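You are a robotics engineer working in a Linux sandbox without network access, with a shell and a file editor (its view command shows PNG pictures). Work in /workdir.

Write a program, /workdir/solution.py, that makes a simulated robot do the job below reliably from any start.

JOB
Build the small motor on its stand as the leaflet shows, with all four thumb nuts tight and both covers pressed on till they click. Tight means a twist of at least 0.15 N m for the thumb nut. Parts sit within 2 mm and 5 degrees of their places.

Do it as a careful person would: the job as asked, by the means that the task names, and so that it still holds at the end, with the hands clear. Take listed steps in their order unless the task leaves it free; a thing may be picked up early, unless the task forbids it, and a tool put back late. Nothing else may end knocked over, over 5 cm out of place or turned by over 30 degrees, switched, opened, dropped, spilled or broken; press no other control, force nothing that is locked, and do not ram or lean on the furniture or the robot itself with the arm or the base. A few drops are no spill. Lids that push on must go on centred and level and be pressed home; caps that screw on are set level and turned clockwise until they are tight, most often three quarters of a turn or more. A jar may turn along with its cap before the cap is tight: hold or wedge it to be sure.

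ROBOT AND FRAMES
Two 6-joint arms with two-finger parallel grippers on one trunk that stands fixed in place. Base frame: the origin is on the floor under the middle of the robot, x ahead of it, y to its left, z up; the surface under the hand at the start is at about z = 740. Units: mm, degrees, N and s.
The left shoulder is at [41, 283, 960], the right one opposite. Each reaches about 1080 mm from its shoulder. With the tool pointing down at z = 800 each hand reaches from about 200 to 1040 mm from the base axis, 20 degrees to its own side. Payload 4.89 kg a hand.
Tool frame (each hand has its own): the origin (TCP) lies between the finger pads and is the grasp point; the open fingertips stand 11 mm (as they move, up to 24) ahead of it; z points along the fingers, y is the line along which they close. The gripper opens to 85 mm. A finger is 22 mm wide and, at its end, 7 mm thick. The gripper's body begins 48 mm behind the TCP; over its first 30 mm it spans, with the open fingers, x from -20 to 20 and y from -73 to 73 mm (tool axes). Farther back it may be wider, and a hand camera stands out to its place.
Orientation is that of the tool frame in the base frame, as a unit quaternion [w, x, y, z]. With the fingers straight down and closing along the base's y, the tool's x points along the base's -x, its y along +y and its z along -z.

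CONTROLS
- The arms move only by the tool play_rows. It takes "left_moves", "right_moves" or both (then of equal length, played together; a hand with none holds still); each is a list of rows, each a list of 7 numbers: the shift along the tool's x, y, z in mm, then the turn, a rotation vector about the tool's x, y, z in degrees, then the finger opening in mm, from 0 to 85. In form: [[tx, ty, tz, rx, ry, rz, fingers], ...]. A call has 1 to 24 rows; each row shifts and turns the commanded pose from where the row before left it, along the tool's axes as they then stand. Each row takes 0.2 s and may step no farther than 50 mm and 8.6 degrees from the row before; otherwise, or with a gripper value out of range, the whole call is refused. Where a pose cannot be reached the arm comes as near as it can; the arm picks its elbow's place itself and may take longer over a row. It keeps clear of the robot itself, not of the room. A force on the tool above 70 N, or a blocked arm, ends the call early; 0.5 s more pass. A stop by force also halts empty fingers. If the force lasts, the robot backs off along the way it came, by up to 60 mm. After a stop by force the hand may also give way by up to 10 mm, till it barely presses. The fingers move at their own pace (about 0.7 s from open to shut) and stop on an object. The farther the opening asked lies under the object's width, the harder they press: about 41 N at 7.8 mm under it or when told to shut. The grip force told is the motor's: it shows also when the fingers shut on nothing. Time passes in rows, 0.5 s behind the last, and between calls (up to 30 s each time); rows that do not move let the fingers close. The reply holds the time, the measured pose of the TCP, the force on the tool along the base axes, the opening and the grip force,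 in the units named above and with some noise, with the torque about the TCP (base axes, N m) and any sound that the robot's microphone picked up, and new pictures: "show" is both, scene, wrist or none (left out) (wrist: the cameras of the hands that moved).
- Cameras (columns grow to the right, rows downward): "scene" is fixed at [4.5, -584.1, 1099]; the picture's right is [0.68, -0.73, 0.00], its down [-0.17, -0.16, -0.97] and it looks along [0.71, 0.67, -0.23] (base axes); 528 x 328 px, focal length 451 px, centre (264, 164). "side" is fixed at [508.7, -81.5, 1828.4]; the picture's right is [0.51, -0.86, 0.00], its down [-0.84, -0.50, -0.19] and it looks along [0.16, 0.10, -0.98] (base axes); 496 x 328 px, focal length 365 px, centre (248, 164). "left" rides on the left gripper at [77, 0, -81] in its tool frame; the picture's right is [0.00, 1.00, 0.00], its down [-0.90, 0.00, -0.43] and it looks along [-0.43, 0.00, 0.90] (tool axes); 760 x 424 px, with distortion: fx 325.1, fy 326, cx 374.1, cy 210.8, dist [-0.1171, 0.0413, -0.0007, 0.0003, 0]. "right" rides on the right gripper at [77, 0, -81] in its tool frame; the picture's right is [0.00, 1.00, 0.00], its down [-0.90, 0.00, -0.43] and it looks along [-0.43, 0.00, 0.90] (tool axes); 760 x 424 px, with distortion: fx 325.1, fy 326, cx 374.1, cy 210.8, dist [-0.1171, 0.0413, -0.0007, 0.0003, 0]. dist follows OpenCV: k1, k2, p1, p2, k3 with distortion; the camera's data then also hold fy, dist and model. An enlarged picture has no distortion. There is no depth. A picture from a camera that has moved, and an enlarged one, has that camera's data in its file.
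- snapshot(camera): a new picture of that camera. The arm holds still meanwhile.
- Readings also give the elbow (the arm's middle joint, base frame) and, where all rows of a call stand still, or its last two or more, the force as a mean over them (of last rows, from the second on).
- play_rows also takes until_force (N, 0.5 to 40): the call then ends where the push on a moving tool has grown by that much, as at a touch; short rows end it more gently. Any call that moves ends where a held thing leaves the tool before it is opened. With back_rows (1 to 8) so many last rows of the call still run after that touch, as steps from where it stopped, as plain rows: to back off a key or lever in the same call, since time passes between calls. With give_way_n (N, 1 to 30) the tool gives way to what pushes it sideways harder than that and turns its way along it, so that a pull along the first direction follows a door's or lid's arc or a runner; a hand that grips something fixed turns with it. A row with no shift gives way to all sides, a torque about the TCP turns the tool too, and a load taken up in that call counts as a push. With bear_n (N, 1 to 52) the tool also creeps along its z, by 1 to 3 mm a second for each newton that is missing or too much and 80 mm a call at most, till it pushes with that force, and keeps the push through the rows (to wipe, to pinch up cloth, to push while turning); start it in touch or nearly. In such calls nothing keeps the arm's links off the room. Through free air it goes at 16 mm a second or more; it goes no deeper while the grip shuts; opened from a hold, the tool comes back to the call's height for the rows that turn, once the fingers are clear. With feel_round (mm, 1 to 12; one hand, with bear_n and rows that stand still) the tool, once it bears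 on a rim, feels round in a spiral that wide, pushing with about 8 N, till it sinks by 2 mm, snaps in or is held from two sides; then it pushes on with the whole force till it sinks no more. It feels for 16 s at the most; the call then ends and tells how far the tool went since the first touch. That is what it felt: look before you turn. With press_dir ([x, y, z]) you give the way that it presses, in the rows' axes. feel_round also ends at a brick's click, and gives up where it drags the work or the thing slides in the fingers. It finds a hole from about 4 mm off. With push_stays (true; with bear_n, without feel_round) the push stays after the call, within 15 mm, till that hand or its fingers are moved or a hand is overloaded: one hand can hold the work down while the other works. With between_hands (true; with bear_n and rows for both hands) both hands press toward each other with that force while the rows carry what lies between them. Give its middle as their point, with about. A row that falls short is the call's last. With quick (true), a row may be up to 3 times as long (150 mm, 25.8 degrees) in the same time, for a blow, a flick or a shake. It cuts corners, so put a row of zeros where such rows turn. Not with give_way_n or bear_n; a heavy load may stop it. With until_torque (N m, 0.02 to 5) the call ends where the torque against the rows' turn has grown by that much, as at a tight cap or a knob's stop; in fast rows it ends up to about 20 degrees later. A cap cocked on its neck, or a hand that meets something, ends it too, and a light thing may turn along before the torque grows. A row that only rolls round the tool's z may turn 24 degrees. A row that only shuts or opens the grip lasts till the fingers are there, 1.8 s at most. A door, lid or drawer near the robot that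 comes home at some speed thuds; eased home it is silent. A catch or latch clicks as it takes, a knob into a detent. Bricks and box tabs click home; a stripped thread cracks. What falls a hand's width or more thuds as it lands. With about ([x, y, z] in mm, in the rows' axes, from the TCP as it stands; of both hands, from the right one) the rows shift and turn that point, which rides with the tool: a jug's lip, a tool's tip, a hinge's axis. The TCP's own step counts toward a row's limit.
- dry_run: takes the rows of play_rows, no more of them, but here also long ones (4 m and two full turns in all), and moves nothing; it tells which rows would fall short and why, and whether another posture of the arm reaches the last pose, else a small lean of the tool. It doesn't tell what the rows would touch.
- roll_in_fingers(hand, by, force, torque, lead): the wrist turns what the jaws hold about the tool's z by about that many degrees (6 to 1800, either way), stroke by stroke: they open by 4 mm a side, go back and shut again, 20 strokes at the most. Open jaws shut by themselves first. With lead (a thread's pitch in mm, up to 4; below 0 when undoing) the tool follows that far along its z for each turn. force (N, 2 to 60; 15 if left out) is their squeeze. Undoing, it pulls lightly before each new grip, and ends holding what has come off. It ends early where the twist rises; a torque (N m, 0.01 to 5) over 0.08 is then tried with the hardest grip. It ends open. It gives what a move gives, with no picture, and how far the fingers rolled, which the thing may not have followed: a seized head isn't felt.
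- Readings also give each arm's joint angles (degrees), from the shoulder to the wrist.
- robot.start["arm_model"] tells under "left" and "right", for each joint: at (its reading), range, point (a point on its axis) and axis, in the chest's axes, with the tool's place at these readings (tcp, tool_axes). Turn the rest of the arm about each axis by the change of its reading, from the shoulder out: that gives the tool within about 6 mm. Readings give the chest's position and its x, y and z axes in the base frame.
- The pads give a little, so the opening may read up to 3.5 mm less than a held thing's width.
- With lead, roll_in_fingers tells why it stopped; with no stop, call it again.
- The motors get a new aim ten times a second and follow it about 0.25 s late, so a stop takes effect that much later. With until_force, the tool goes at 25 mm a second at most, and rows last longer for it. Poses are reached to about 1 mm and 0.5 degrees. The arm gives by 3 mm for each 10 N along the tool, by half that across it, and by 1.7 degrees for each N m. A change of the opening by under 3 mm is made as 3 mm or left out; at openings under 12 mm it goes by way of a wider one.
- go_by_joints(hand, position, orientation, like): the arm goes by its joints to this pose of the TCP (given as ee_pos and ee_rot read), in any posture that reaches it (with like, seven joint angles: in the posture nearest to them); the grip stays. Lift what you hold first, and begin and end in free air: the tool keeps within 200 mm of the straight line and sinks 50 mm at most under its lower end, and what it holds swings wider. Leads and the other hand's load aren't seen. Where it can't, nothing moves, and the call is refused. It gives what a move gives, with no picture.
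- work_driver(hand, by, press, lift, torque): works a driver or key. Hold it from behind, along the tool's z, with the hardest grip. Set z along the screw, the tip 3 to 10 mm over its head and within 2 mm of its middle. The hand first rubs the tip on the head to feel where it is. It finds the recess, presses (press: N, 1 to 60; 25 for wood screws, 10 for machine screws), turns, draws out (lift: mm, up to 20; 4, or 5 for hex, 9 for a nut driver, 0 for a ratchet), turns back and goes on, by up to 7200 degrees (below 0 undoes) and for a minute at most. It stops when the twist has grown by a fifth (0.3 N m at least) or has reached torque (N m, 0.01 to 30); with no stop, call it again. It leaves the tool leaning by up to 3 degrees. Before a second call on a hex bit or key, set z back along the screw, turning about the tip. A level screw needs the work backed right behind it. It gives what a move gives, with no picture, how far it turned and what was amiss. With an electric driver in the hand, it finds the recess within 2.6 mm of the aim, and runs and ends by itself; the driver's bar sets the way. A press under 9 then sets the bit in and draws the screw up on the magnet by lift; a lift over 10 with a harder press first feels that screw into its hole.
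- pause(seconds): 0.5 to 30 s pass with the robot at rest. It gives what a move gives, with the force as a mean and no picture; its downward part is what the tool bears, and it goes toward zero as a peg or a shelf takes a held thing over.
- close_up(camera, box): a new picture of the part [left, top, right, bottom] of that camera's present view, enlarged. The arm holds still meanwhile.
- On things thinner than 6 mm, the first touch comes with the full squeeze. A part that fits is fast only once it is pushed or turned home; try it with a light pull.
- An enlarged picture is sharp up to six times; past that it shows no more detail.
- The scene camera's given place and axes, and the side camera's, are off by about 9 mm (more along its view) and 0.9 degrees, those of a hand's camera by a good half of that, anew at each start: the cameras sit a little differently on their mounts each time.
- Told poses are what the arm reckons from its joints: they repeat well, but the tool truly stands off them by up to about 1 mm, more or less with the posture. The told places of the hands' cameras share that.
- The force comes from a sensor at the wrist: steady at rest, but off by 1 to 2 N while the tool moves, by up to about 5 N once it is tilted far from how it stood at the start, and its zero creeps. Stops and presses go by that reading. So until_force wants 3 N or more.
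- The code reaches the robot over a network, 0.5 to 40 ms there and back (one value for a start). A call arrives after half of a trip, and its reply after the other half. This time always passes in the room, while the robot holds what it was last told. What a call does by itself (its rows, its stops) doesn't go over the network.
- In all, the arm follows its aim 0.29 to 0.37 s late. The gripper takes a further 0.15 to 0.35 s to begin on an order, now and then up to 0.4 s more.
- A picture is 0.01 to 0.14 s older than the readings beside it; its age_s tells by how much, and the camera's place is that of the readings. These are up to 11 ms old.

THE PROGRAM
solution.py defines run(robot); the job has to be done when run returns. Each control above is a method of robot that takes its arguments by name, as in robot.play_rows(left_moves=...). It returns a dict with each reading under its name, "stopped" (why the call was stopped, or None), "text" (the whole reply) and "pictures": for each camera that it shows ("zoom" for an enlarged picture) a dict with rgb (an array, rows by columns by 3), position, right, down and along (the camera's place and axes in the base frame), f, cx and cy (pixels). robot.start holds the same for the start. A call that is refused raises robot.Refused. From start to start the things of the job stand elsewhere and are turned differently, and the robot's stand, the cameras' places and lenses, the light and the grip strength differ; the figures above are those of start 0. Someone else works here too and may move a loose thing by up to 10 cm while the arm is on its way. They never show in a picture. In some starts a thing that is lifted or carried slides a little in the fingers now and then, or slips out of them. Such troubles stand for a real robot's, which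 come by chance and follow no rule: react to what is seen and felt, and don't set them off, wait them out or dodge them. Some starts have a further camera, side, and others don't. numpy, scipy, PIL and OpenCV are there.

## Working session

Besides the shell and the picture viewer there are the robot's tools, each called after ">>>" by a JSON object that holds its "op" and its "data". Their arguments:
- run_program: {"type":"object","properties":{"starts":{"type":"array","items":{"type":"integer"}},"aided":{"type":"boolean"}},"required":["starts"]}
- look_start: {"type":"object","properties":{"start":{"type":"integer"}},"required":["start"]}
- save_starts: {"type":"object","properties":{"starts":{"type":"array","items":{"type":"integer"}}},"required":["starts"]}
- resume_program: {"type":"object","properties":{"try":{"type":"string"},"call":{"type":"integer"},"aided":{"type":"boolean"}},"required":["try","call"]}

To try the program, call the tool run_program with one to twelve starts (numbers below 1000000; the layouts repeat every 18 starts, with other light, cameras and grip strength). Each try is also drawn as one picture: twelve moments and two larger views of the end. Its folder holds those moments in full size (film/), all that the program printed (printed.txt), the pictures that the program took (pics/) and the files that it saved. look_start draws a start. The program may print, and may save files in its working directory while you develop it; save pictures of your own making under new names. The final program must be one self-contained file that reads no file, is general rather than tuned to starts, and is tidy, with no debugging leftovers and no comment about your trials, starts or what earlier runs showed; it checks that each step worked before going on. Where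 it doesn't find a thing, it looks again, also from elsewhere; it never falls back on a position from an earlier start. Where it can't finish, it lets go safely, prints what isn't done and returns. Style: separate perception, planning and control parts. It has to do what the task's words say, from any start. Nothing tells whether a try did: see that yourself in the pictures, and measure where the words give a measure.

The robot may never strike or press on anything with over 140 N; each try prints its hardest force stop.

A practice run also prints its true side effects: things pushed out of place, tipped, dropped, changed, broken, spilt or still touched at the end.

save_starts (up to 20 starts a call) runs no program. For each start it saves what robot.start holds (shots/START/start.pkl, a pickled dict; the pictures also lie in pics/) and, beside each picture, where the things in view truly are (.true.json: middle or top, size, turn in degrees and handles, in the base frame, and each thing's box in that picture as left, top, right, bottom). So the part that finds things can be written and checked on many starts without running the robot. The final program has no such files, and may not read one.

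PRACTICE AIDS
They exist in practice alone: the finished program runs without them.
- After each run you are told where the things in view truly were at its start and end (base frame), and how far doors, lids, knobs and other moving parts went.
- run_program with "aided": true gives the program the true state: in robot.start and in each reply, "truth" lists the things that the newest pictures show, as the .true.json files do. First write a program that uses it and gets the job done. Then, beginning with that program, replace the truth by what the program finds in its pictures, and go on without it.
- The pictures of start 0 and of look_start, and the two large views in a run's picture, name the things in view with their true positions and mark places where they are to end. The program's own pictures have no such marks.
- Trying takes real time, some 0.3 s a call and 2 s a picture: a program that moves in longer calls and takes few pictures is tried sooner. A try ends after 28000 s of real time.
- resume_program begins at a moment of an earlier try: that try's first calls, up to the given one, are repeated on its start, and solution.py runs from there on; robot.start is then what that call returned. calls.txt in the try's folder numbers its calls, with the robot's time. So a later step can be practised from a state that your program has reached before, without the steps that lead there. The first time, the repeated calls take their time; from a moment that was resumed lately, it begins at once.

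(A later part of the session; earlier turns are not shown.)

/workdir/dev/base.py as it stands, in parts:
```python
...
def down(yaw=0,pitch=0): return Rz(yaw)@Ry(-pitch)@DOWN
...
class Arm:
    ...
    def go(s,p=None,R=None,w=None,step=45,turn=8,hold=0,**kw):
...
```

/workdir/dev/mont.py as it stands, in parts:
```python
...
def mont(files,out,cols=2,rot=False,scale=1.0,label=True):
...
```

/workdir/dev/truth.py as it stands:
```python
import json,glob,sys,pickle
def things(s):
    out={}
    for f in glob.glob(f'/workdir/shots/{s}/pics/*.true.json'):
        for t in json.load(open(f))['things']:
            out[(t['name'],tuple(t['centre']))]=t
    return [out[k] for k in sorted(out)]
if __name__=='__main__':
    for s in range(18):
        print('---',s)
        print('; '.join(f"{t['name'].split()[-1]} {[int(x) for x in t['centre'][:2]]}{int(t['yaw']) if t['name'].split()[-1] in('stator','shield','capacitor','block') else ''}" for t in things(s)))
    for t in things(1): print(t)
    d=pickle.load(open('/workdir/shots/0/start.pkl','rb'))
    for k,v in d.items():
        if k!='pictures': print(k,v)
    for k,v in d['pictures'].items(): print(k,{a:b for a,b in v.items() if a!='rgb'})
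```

View /workdir/v/m3.png

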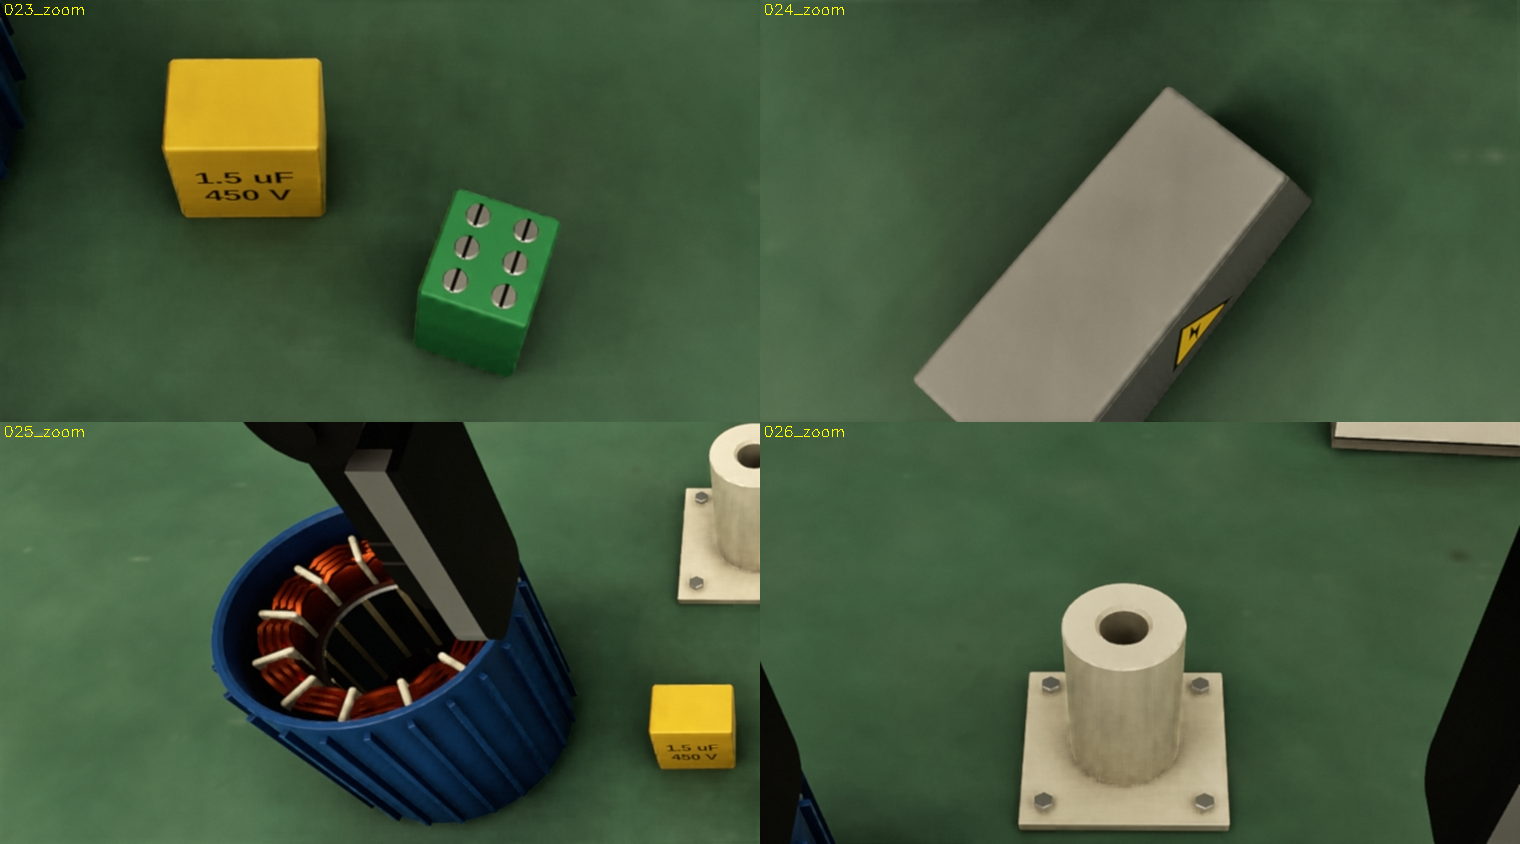

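View /workdir/v/scene1.png

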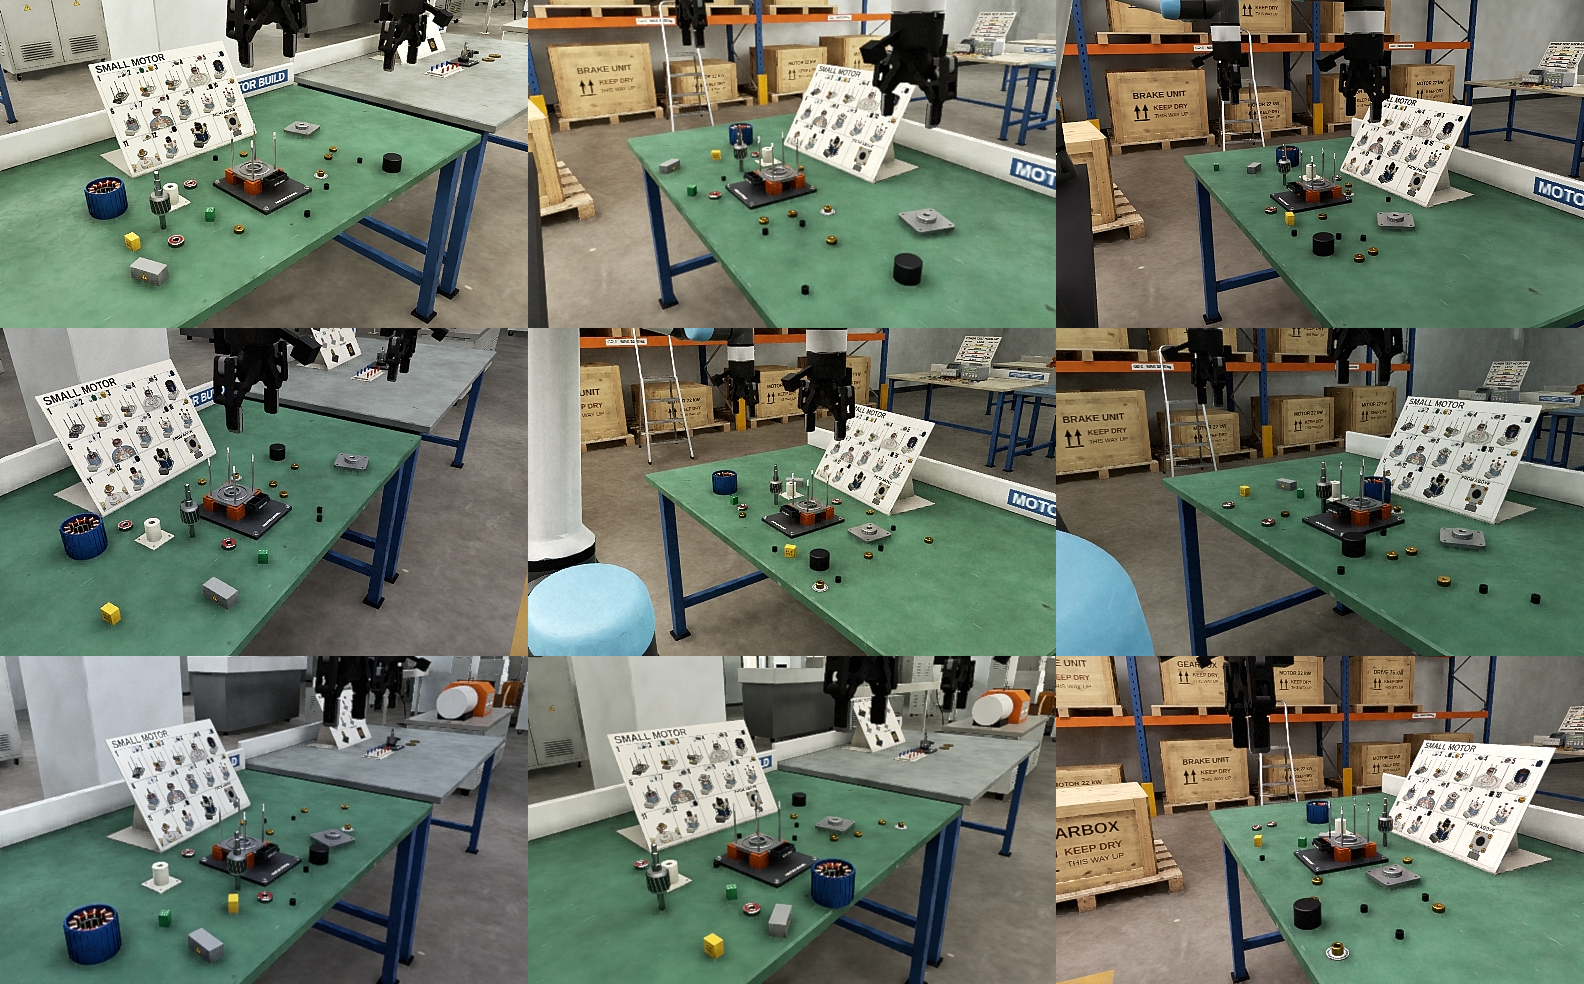

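```bash
cd /workdir; cat >> dev/base.py <<'E'
def zoomat(robot,cam,pic,P,half):
    d=np.array(P)-pic['position']; z=d@pic['along']
    x=np.array([d@pic['right'],d@pic['down']])/z; r2=x@x
    x=x*(1+pic['dist'][0]*r2+pic['dist'][1]*r2*r2)
    u=pic['cx']+pic['f']*x[0]; v=pic['cy']+pic['f']*x[1]; h=max(half/z*pic['f'],35.4)
    h=min(h,212); u=np.clip(u,h*1.79,760-h*1.79); v=np.clip(v,h,424-h)
    b=[int(max(0,u-h*1.79)),int(max(0,v-h)),int(min(760,u+h*1.79)),int(min(424,v+h))]
    return robot.close_up(camera=cam,box=b)
def campose(pic,arm):
    # nominal picture at the arm's present pose
    Rm=np.array([[0,1,0],[-0.903,0,-0.43],[-0.43,0,0.903]]); q=dict(pic)
    q['position']=arm.mp+arm.mR@np.array([77,0,-81.]); q['right'],q['down'],q['along']=Rm@arm.mR.T
    return q
E
cat dev/base.py > solution.py; cat >> solution.py <<'E'
def run(robot):
    L=Arm(robot,'left'); Rr=Arm(robot,'right'); log=[]
    def shot(a,tag,P,half):
        r=zoomat(robot,a.side,campose(robot.start['pictures'][a.side],a),P,half); log.append((tag,a.side,r))
    def full(a,tag):
        r=robot.snapshot(camera=a.side); log.append((tag,a.side,r))
    S=np.array([752,92,785.])
    for z in (915,1020):
        for yaw in (-90,0,90):
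            L.go([752,92,z],down(yaw),hold=3); shot(L,'stand',S+[0,0,30],85); print(L.p,L.mp)
    L.go([829,92,915],down(0),hold=3); shot(L,'stand',S,60); shot(L,'tray',[690,92,785],35)
    L.go([767,92,915],down(0),hold=3); shot(L,'tray',[690,92,785],30)
    L.go([690,92,900],down(0),hold=3); shot(L,'tray',[690,92,785],30)
    for name,P,half,zz,a in [('stator',[737,394,800],50,850,L),('rotor',[570,223,830],50,930,L),('bearing',[582,116,748],20,800,L),('boxcover',[652,357,765],35,820,L),('cap',[727,309,765],20,850,L),('block',[700,269,765],20,850,L),
       ('shield',[839,-100,755],55,820,Rr),('wheel',[682,-260,748],22,800,Rr),('nut',[731,-155,748],15,800,Rr),('sleeve',[808,-314,748],15,800,Rr),('cover',[570,-235,770],32,830,Rr)]:
        P=np.array(P,float)
        if name=='shield': L.go([550,300,1050],down(0))
        a.go([a.p[0],a.p[1],960]); a.go([P[0]+77,P[1],960],down(0)); a.go([P[0]+77,P[1],zz if name not in('bearing',) else 900],hold=3); shot(a,name,P,half)
        a.go([P[0],P[1],a.p[2]]);a.go([P[0],P[1],zz],hold=3); shot(a,name,P,half)
        if name=='rotor':
            a.go([P[0],P[1],1000]); a.go([P[0]-60,P[1],900],down(0,25),hold=3); shot(a,name,[570,223,806],75); a.go([P[0]-60,P[1],1000])
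    Rr.go([570,-235,850],down(0),w=85,hold=4); full(Rr,'f85')
    for w in (40,15,0):
        Rr.go(w=w,hold=6); full(Rr,'f%d'%w)
    # gripper seen by the other hand
    Rr.go([600,-250,1000],w=85)
    L.go([600,150,980],down(0),w=32)
    Rr.go([600,-100,1100],down(90,65),hold=3); full(Rr,'grip')
    L.go([600,150,980],down(90),hold=3); full(Rr,'grip')
    L.go([600,150,980],down(90),w=85,hold=5); full(Rr,'grip')
    L.go([600,150,980],down(-90),w=12,hold=5); full(Rr,'grip')
    pickle.dump(log,open('log.pkl','wb'))
E
```

```text
(no output)
```

>>> {"op": "run_program", "data": {"starts": [0]}}

```text
start 0: the program ran to its end; ended at 150 s after 121 calls; force stops 0; side effects: none; picture: runs/004_start0/film.png
truly, at the start (base frame, mm): ball bearing middle [567.0, -41.0, 745.0], turned 26.0 degrees; finned stator middle [737.0, 394.0, 772.0], turned -17.0 degrees; motor rotor middle [570.0, 223.0, 806.0], turned -127.0 degrees; ball bearing middle [582.0, 116.0, 745.0], turned -163.0 degrees; rear end shield middle [839.0, -100.0, 751.0], turned -90.0 degrees; spacer sleeve middle [808.0, -314.0, 746.0], turned 121.0 degrees; spacer sleeve middle [862.0, 113.0, 746.0], turned -128.0 degrees; spacer sleeve middle [885.0, 56.0, 746.0], turned 59.0 degrees; spacer sleeve middle [533.0, 57.0, 746.0], turned 161.0 degrees; encoder wheel middle [682.0, -260.0, 747.0], turned -139.0 degrees; run capacitor middle [727.0, 309.0, 753.0], turned -89.0 degrees; terminal block middle [700.0, 269.0, 752.0], turned -19.0 degrees; thumb nut middle [644.0, -133.0, 745.0], turned 153.0 degrees; thumb nut middle [644.0, -86.0, 745.0], turned 78.0 degrees; thumb nut middle [630.0, -176.0, 745.0], turned -109.0 degrees; thumb nut middle [731.0, -155.0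, 745.0], turned -176.0 degrees
truly, at the end (base frame, mm): ball bearing middle [567.0, -41.0, 745.0], turned 26.0 degrees; finned stator middle [737.0, 394.0, 772.0], turned -17.0 degrees; motor rotor middle [570.0, 223.0, 806.0], turned -127.0 degrees; ball bearing middle [582.0, 116.0, 745.0], turned -163.0 degrees; rear end shield middle [839.0, -100.0, 751.0], turned -90.0 degrees; spacer sleeve middle [808.0, -314.0, 746.0], turned 121.0 degrees; spacer sleeve middle [862.0, 113.0, 746.0], turned -128.0 degrees; spacer sleeve middle [885.0, 56.0, 746.0], turned 59.0 degrees; spacer sleeve middle [533.0, 57.0, 746.0], turned 161.0 degrees; encoder wheel middle [682.0, -260.0, 747.0], turned -139.0 degrees; run capacitor middle [727.0, 309.0, 753.0], turned -89.0 degrees; terminal block middle [700.0, 269.0, 752.0], turned -19.0 degrees; thumb nut middle [644.0, -133.0, 745.0], turned 153.0 degrees; thumb nut middle [644.0, -86.0, 745.0], turned 78.0 degrees; thumb nut middle [630.0, -176.0, 745.0], turned -109.0 degrees; thumb nut middle [731.0, -155.0, 745.0], turned -176.0 degrees
[752.  92. 915.] [751.8  91.3 915.4]
[752.  92. 915.] [751.9  91.4 915.5]
[752.  92. 915.] [751.7  91.2 915.4]
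[ 752.   92. 1020.] [ 751.5   91.2 1021.1]
[ 752.   92. 1020.] [ 751.8   91.4 1021.3]
[ 752.   92. 1020.] [ 751.9   91.3 1021.4]
```

```bash
cd /workdir; ls runs/004_start0; python3 - <<'E'
import pickle,sys,cv2,numpy as np
sys.path.insert(0,'dev')
from mont import mont
log=pickle.load(open('runs/004_start0/log.pkl','rb'))
ims=[]
for i,(tag,side,r) in enumerate(log):
    p=list(r['pictures'].values())[0]
    im=p['rgb'][::-1,::-1,::-1].copy(); cv2.putText(im,f'{i} {tag}',(3,18),0,0.7,(0,255,255),2); ims.append(im)
print(len(ims), list(log[0][2].keys()))
mont(ims[:9],'v/m.png',3,scale=.8); mont(ims[9:22],'v/m2.png',3,scale=.9); mont(ims[22:33],'v/m3.png',3,scale=.9); mont(ims[33:],'v/m4.png',2,scale=1)
E
```

```text
calls.txt
film
film.png
log.pkl
pics
printed.txt
solution.py
41 ['stopped', 'text', '1.39 times; it has an f, cx and cy of its own', 'pictures']
```

View /workdir/v/m2.png

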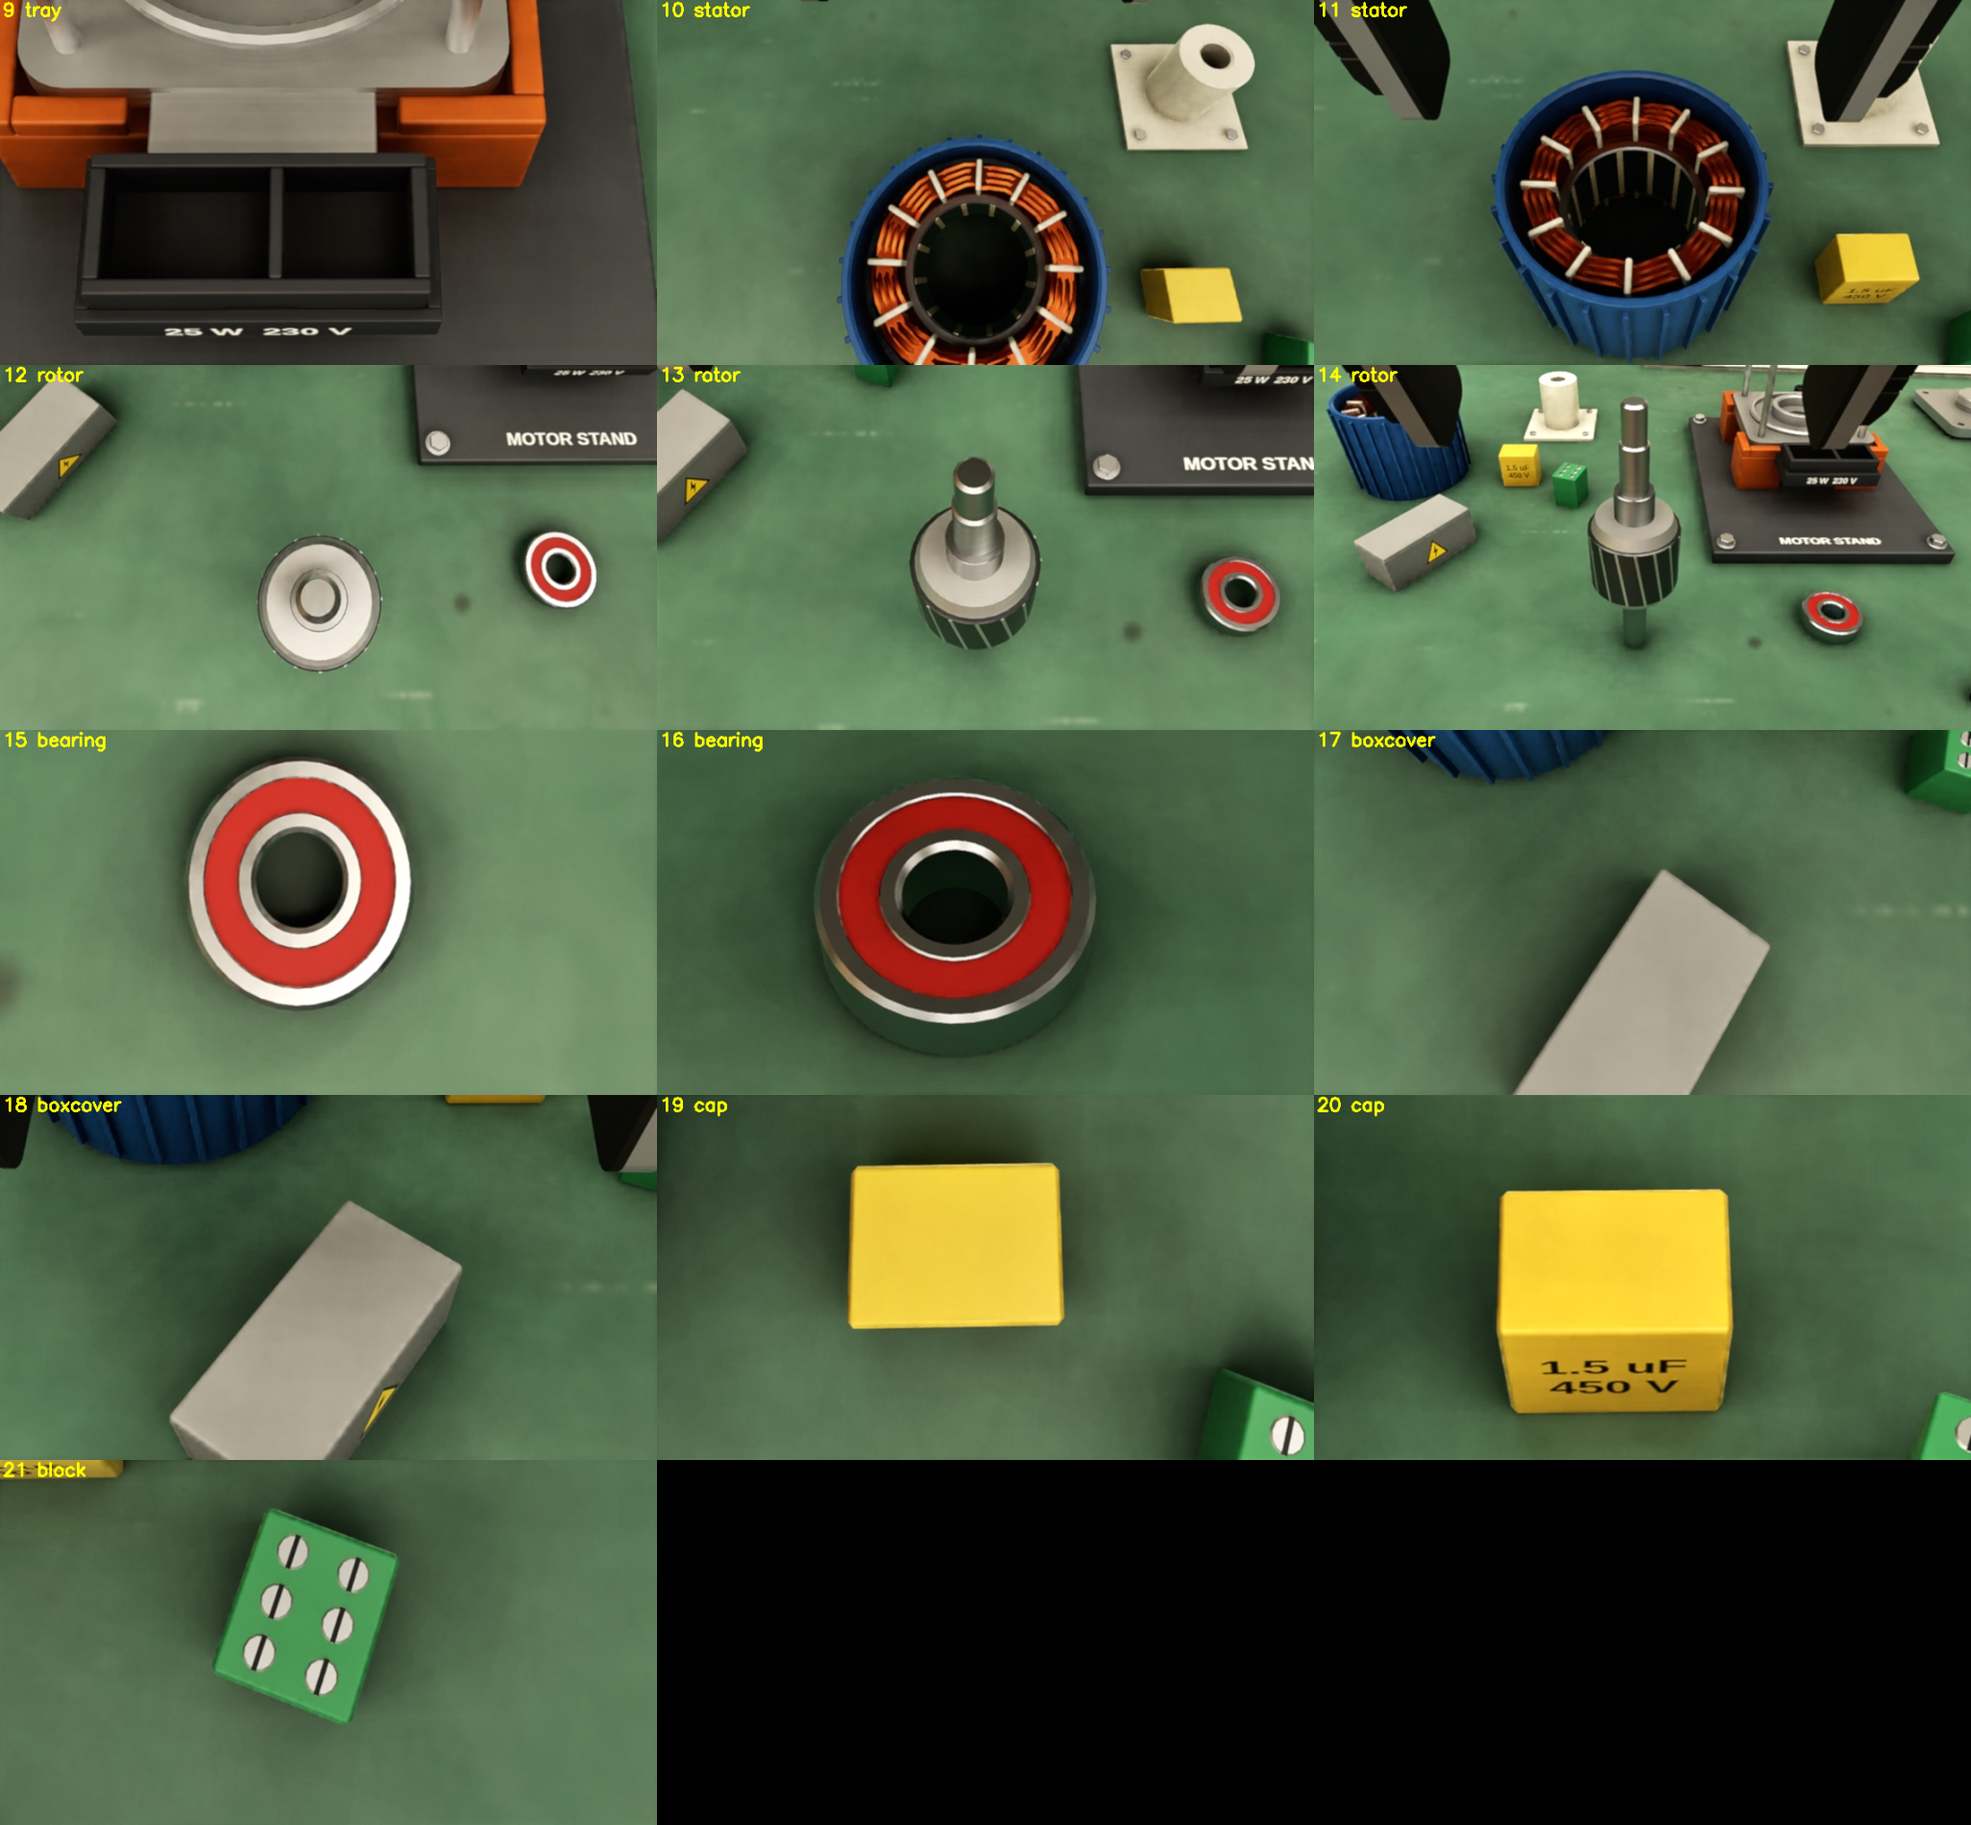

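View /workdir/v/m3.png

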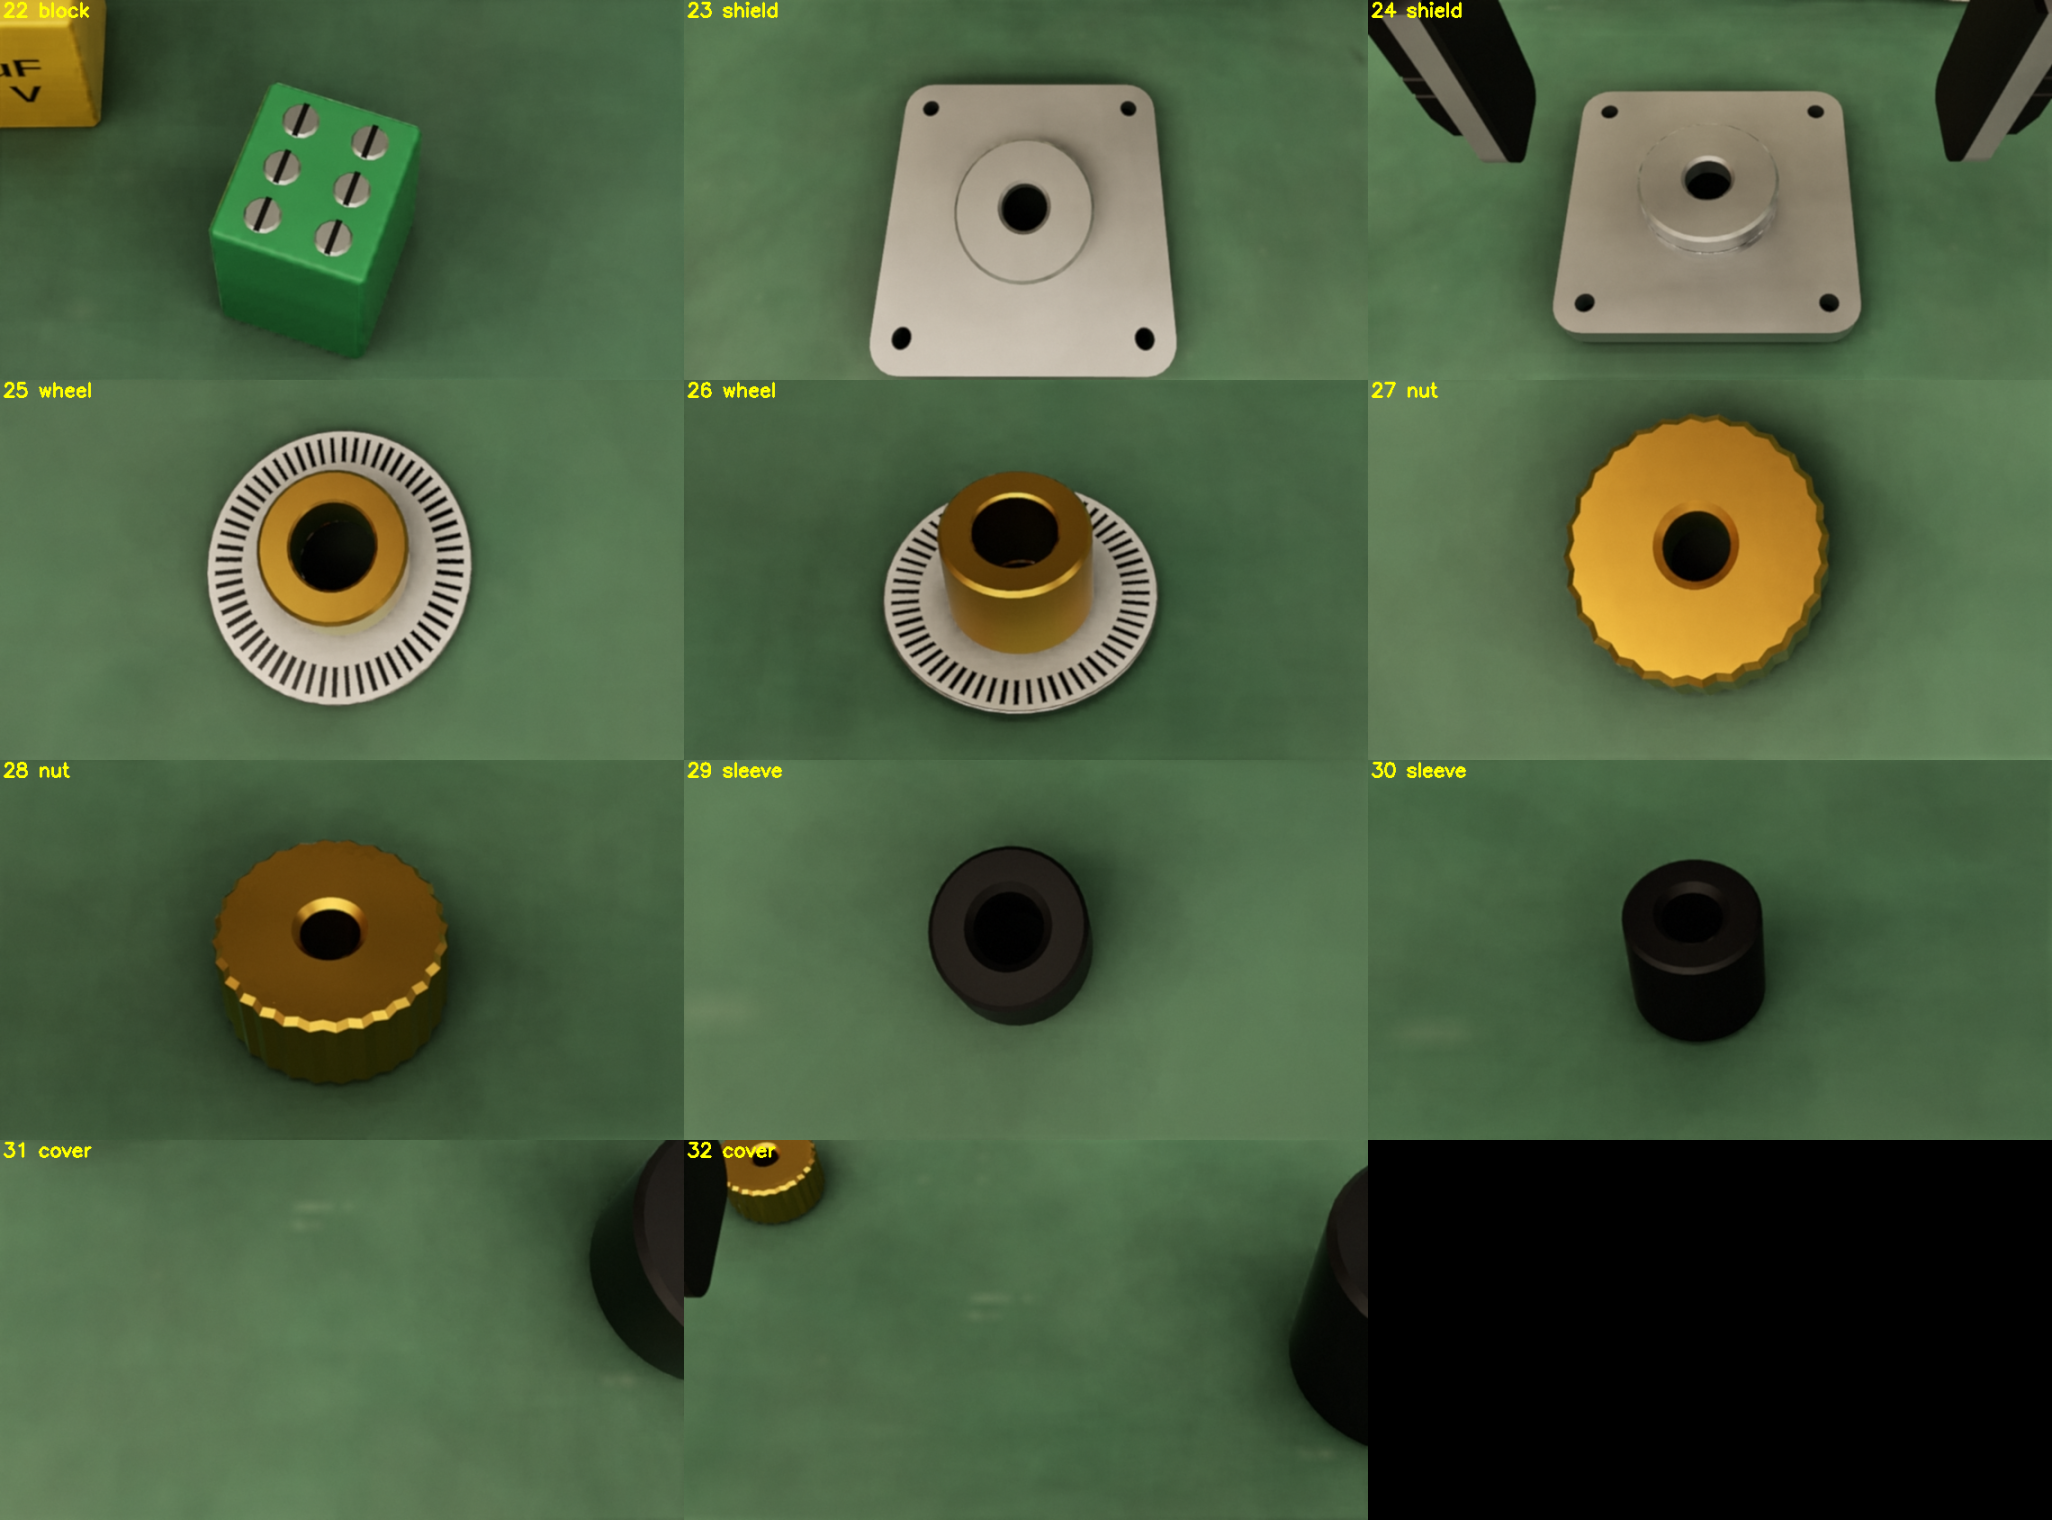

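View /workdir/v/m4.png

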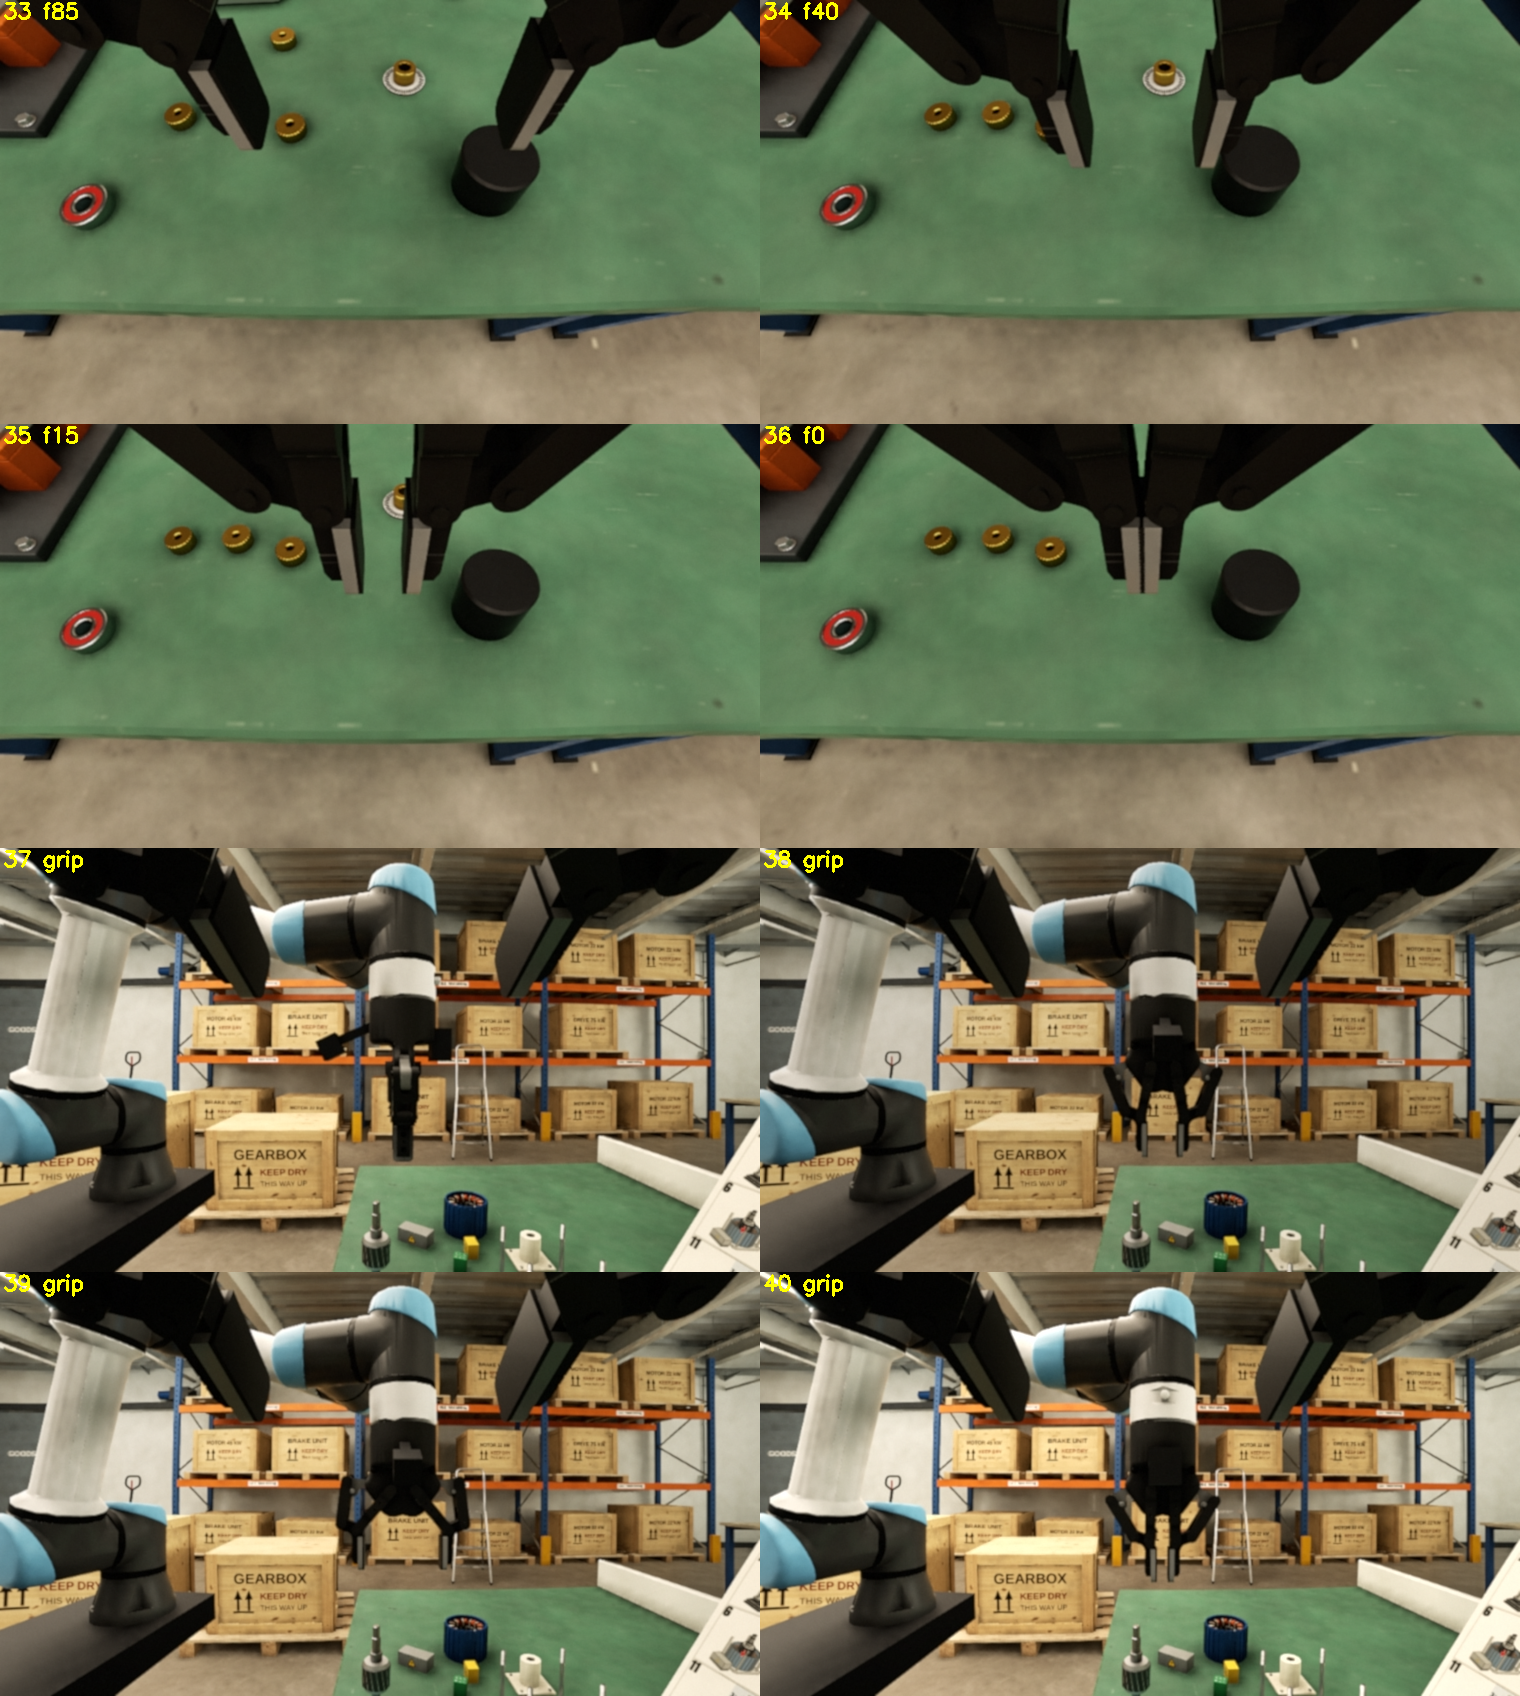

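```bash
cd /workdir
python3 - <<'E'
import pickle,numpy as np
for s in range(0,18,3):
    d=pickle.load(open(f'shots/{s}/start.pkl','rb'))
    for c in('left','right'):
        p=d['pictures'][c]; A=np.array(d['arm_model'][c]['tool_axes']).T
        print(s,c,(A.T@(p['position']-d[c+'_ee_pos'])).round(2),(A.T@p['along']).round(4),(A.T@p['right']).round(4),p['f'],p['cx'],p['cy'],p['dist'])
E
python3 - <<'E'
import pickle,sys,cv2,numpy as np
sys.path.insert(0,'/workdir/dev')
from mont import mont
log=pickle.load(open('/workdir/runs/004_start0/log.pkl','rb'))
ims=[]
for i in (0,1,4,6,7,8):
    p=log[i][2]['pictures']['zoom']; print({k:v for k,v in p.items() if k!='rgb'})
    im=p['rgb'][...,::-1].copy(); cv2.putText(im,f'{i}',(3,18),0,0.7,(0,255,255),2); ims.append(im)
mont(ims,'/workdir/v/m.png',2)
E
```

```text
0 left [ 7.634e+01  6.000e-02 -8.147e+01] [-4.309e-01  6.000e-04  9.024e-01] [-0.0011  1.     -0.0011] 325.1 374.1 210.8 [-0.1171  0.0413 -0.0007  0.0003  0.    ]
0 right [ 76.47  -0.23 -82.23] [-4.309e-01  7.000e-04  9.024e-01] [-0.0011  1.     -0.0013] 325.1 374.1 210.8 [-0.1171  0.0413 -0.0007  0.0003  0.    ]
3 left [ 75.42   0.28 -81.38] [-0.4316  0.      0.9021] [-1.2e-03  1.0e+00 -6.0e-04] 325.1 374.1 210.8 [-0.1171  0.0413 -0.0007  0.0003  0.    ]
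3 right [ 76.52  -0.89 -82.68] [-4.318e-01  2.000e-04  9.020e-01] [-1.1e-03  1.0e+00 -8.0e-04] 325.1 374.1 210.8 [-0.1171  0.0413 -0.0007  0.0003  0.    ]
6 left [ 75.75  -0.24 -81.55] [-4.296e-01  2.000e-04  9.029e-01] [ 0.e+00  1.e+00 -4.e-04] 325.1 374.1 210.8 [-0.1171  0.0413 -0.0007  0.0003  0.    ]
6 right [ 76.86  -0.7  -82.44] [-4.297e-01  2.000e-04  9.030e-01] [-3.e-04  1.e+00 -2.e-04] 325.1 374.1 210.8 [-0.1171  0.0413 -0.0007  0.0003  0.    ]
9 left [ 7.594e+01 -2.000e-02 -8.136e+01] [-4.305e-01 -1.000e-04  9.027e-01] [-1.e-03  1.e+00 -4.e-04] 325.1 374.1 210.8 [-0.1171  0.0413 -0.0007  0.0003  0.    ]
9 right [ 76.69  -0.51 -82.63] [-0.4305 -0.      0.9026] [-8.e-04  1.e+00 -4.e-04] 325.1 374.1 210.8 [-0.1171  0.0413 -0.0007  0.0003  0.    ]
12 left [ 77.38   0.88 -81.42] [-4.308e-01 -5.000e-04  9.024e-01] [9.e-04 1.e+00 9.e-04] 325.1 374.1 210.8 [-0.1171  0.0413 -0.0007  0.0003  0.    ]
12 right [ 76.67   0.87 -82.82] [-4.307e-01 -5.000e-04  9.024e-01] [0.0011 1.     0.0011] 325.1 374.1 210.8 [-0.1171  0.0413 -0.0007  0.0003  0.    ]
15 left [ 76.8    0.16 -81.2 ] [-0.4298 -0.0013  0.9029] [2.0e-04 1.0e+00 1.6e-03] 325.1 374.1 210.8 [-0.1171  0.0413 -0.0007  0.0003  0.    ]
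15 right [ 76.45  -0.48 -82.45] [-0.4299 -0.001   0.903 ] [4.0e-04 1.0e+00 1.3e-03] 325.1 374.1 210.8 [-0.1171  0.0413 -0.0007  0.0003  0.    ]
{'position': array([752.6, 168.5, 996.5]), 'right': array([ 1.e+00, -8.e-04,  9.e-04]), 'down': array([-0.0011, -0.9013,  0.4333]), 'along': array([ 4.000e-04, -4.333e-01, -9.013e-01]), 'f': 453.4, 'cx': 380.5, 'cy': 235.1, 'age_s': 0.043}
{'position': array([675.6,  91.7, 996.7]), 'right': array([0.0029, 1.    , 0.0035]), 'down': array([ 0.9012, -0.0041,  0.4333]), 'along': array([ 0.4333,  0.0019, -0.9012]), 'f': 453.4, 'cx': 379.6, 'cy': 233.6, 'age_s': 0.032}
{'position': array([ 675.9,   91.9, 1102.8]), 'right': array([ 3.6e-03,  1.0e+00, -4.0e-04]), 'down': array([ 0.903 , -0.0031,  0.4295]), 'along': array([ 0.4295, -0.0019, -0.903 ]), 'f': 692.8, 'cx': 378.0, 'cy': 344.1, 'age_s': 0.044}
{'position': array([752.5,  91.3, 997.2]), 'right': array([-2.2e-03,  1.0e+00,  5.0e-04]), 'down': array([0.9032, 0.0017, 0.4292]), 'along': array([ 0.4292,  0.0014, -0.9033]), 'f': 629.5, 'cx': 378.3, 'cy': 436.4, 'age_s': 0.035}
{'position': array([752.6,  91.3, 997.2]), 'right': array([-2.2e-03,  1.0e+00,  5.0e-04]), 'down': array([0.9033, 0.0017, 0.4292]), 'along': array([ 0.4292,  0.0014, -0.9033]), 'f': 922.0, 'cx': 375.9, 'cy': 631.3, 'age_s': 0.032}
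{'position': array([690.1,  92.2, 997. ]), 'right': array([ 6.3e-03,  1.0e+00, -6.0e-04]), 'down': array([ 0.9021, -0.0054,  0.4316]), 'along': array([ 0.4316, -0.0033, -0.9021]), 'f': 1236.4, 'cx': 378.5, 'cy': 803.6, 'age_s': 0.026}
```

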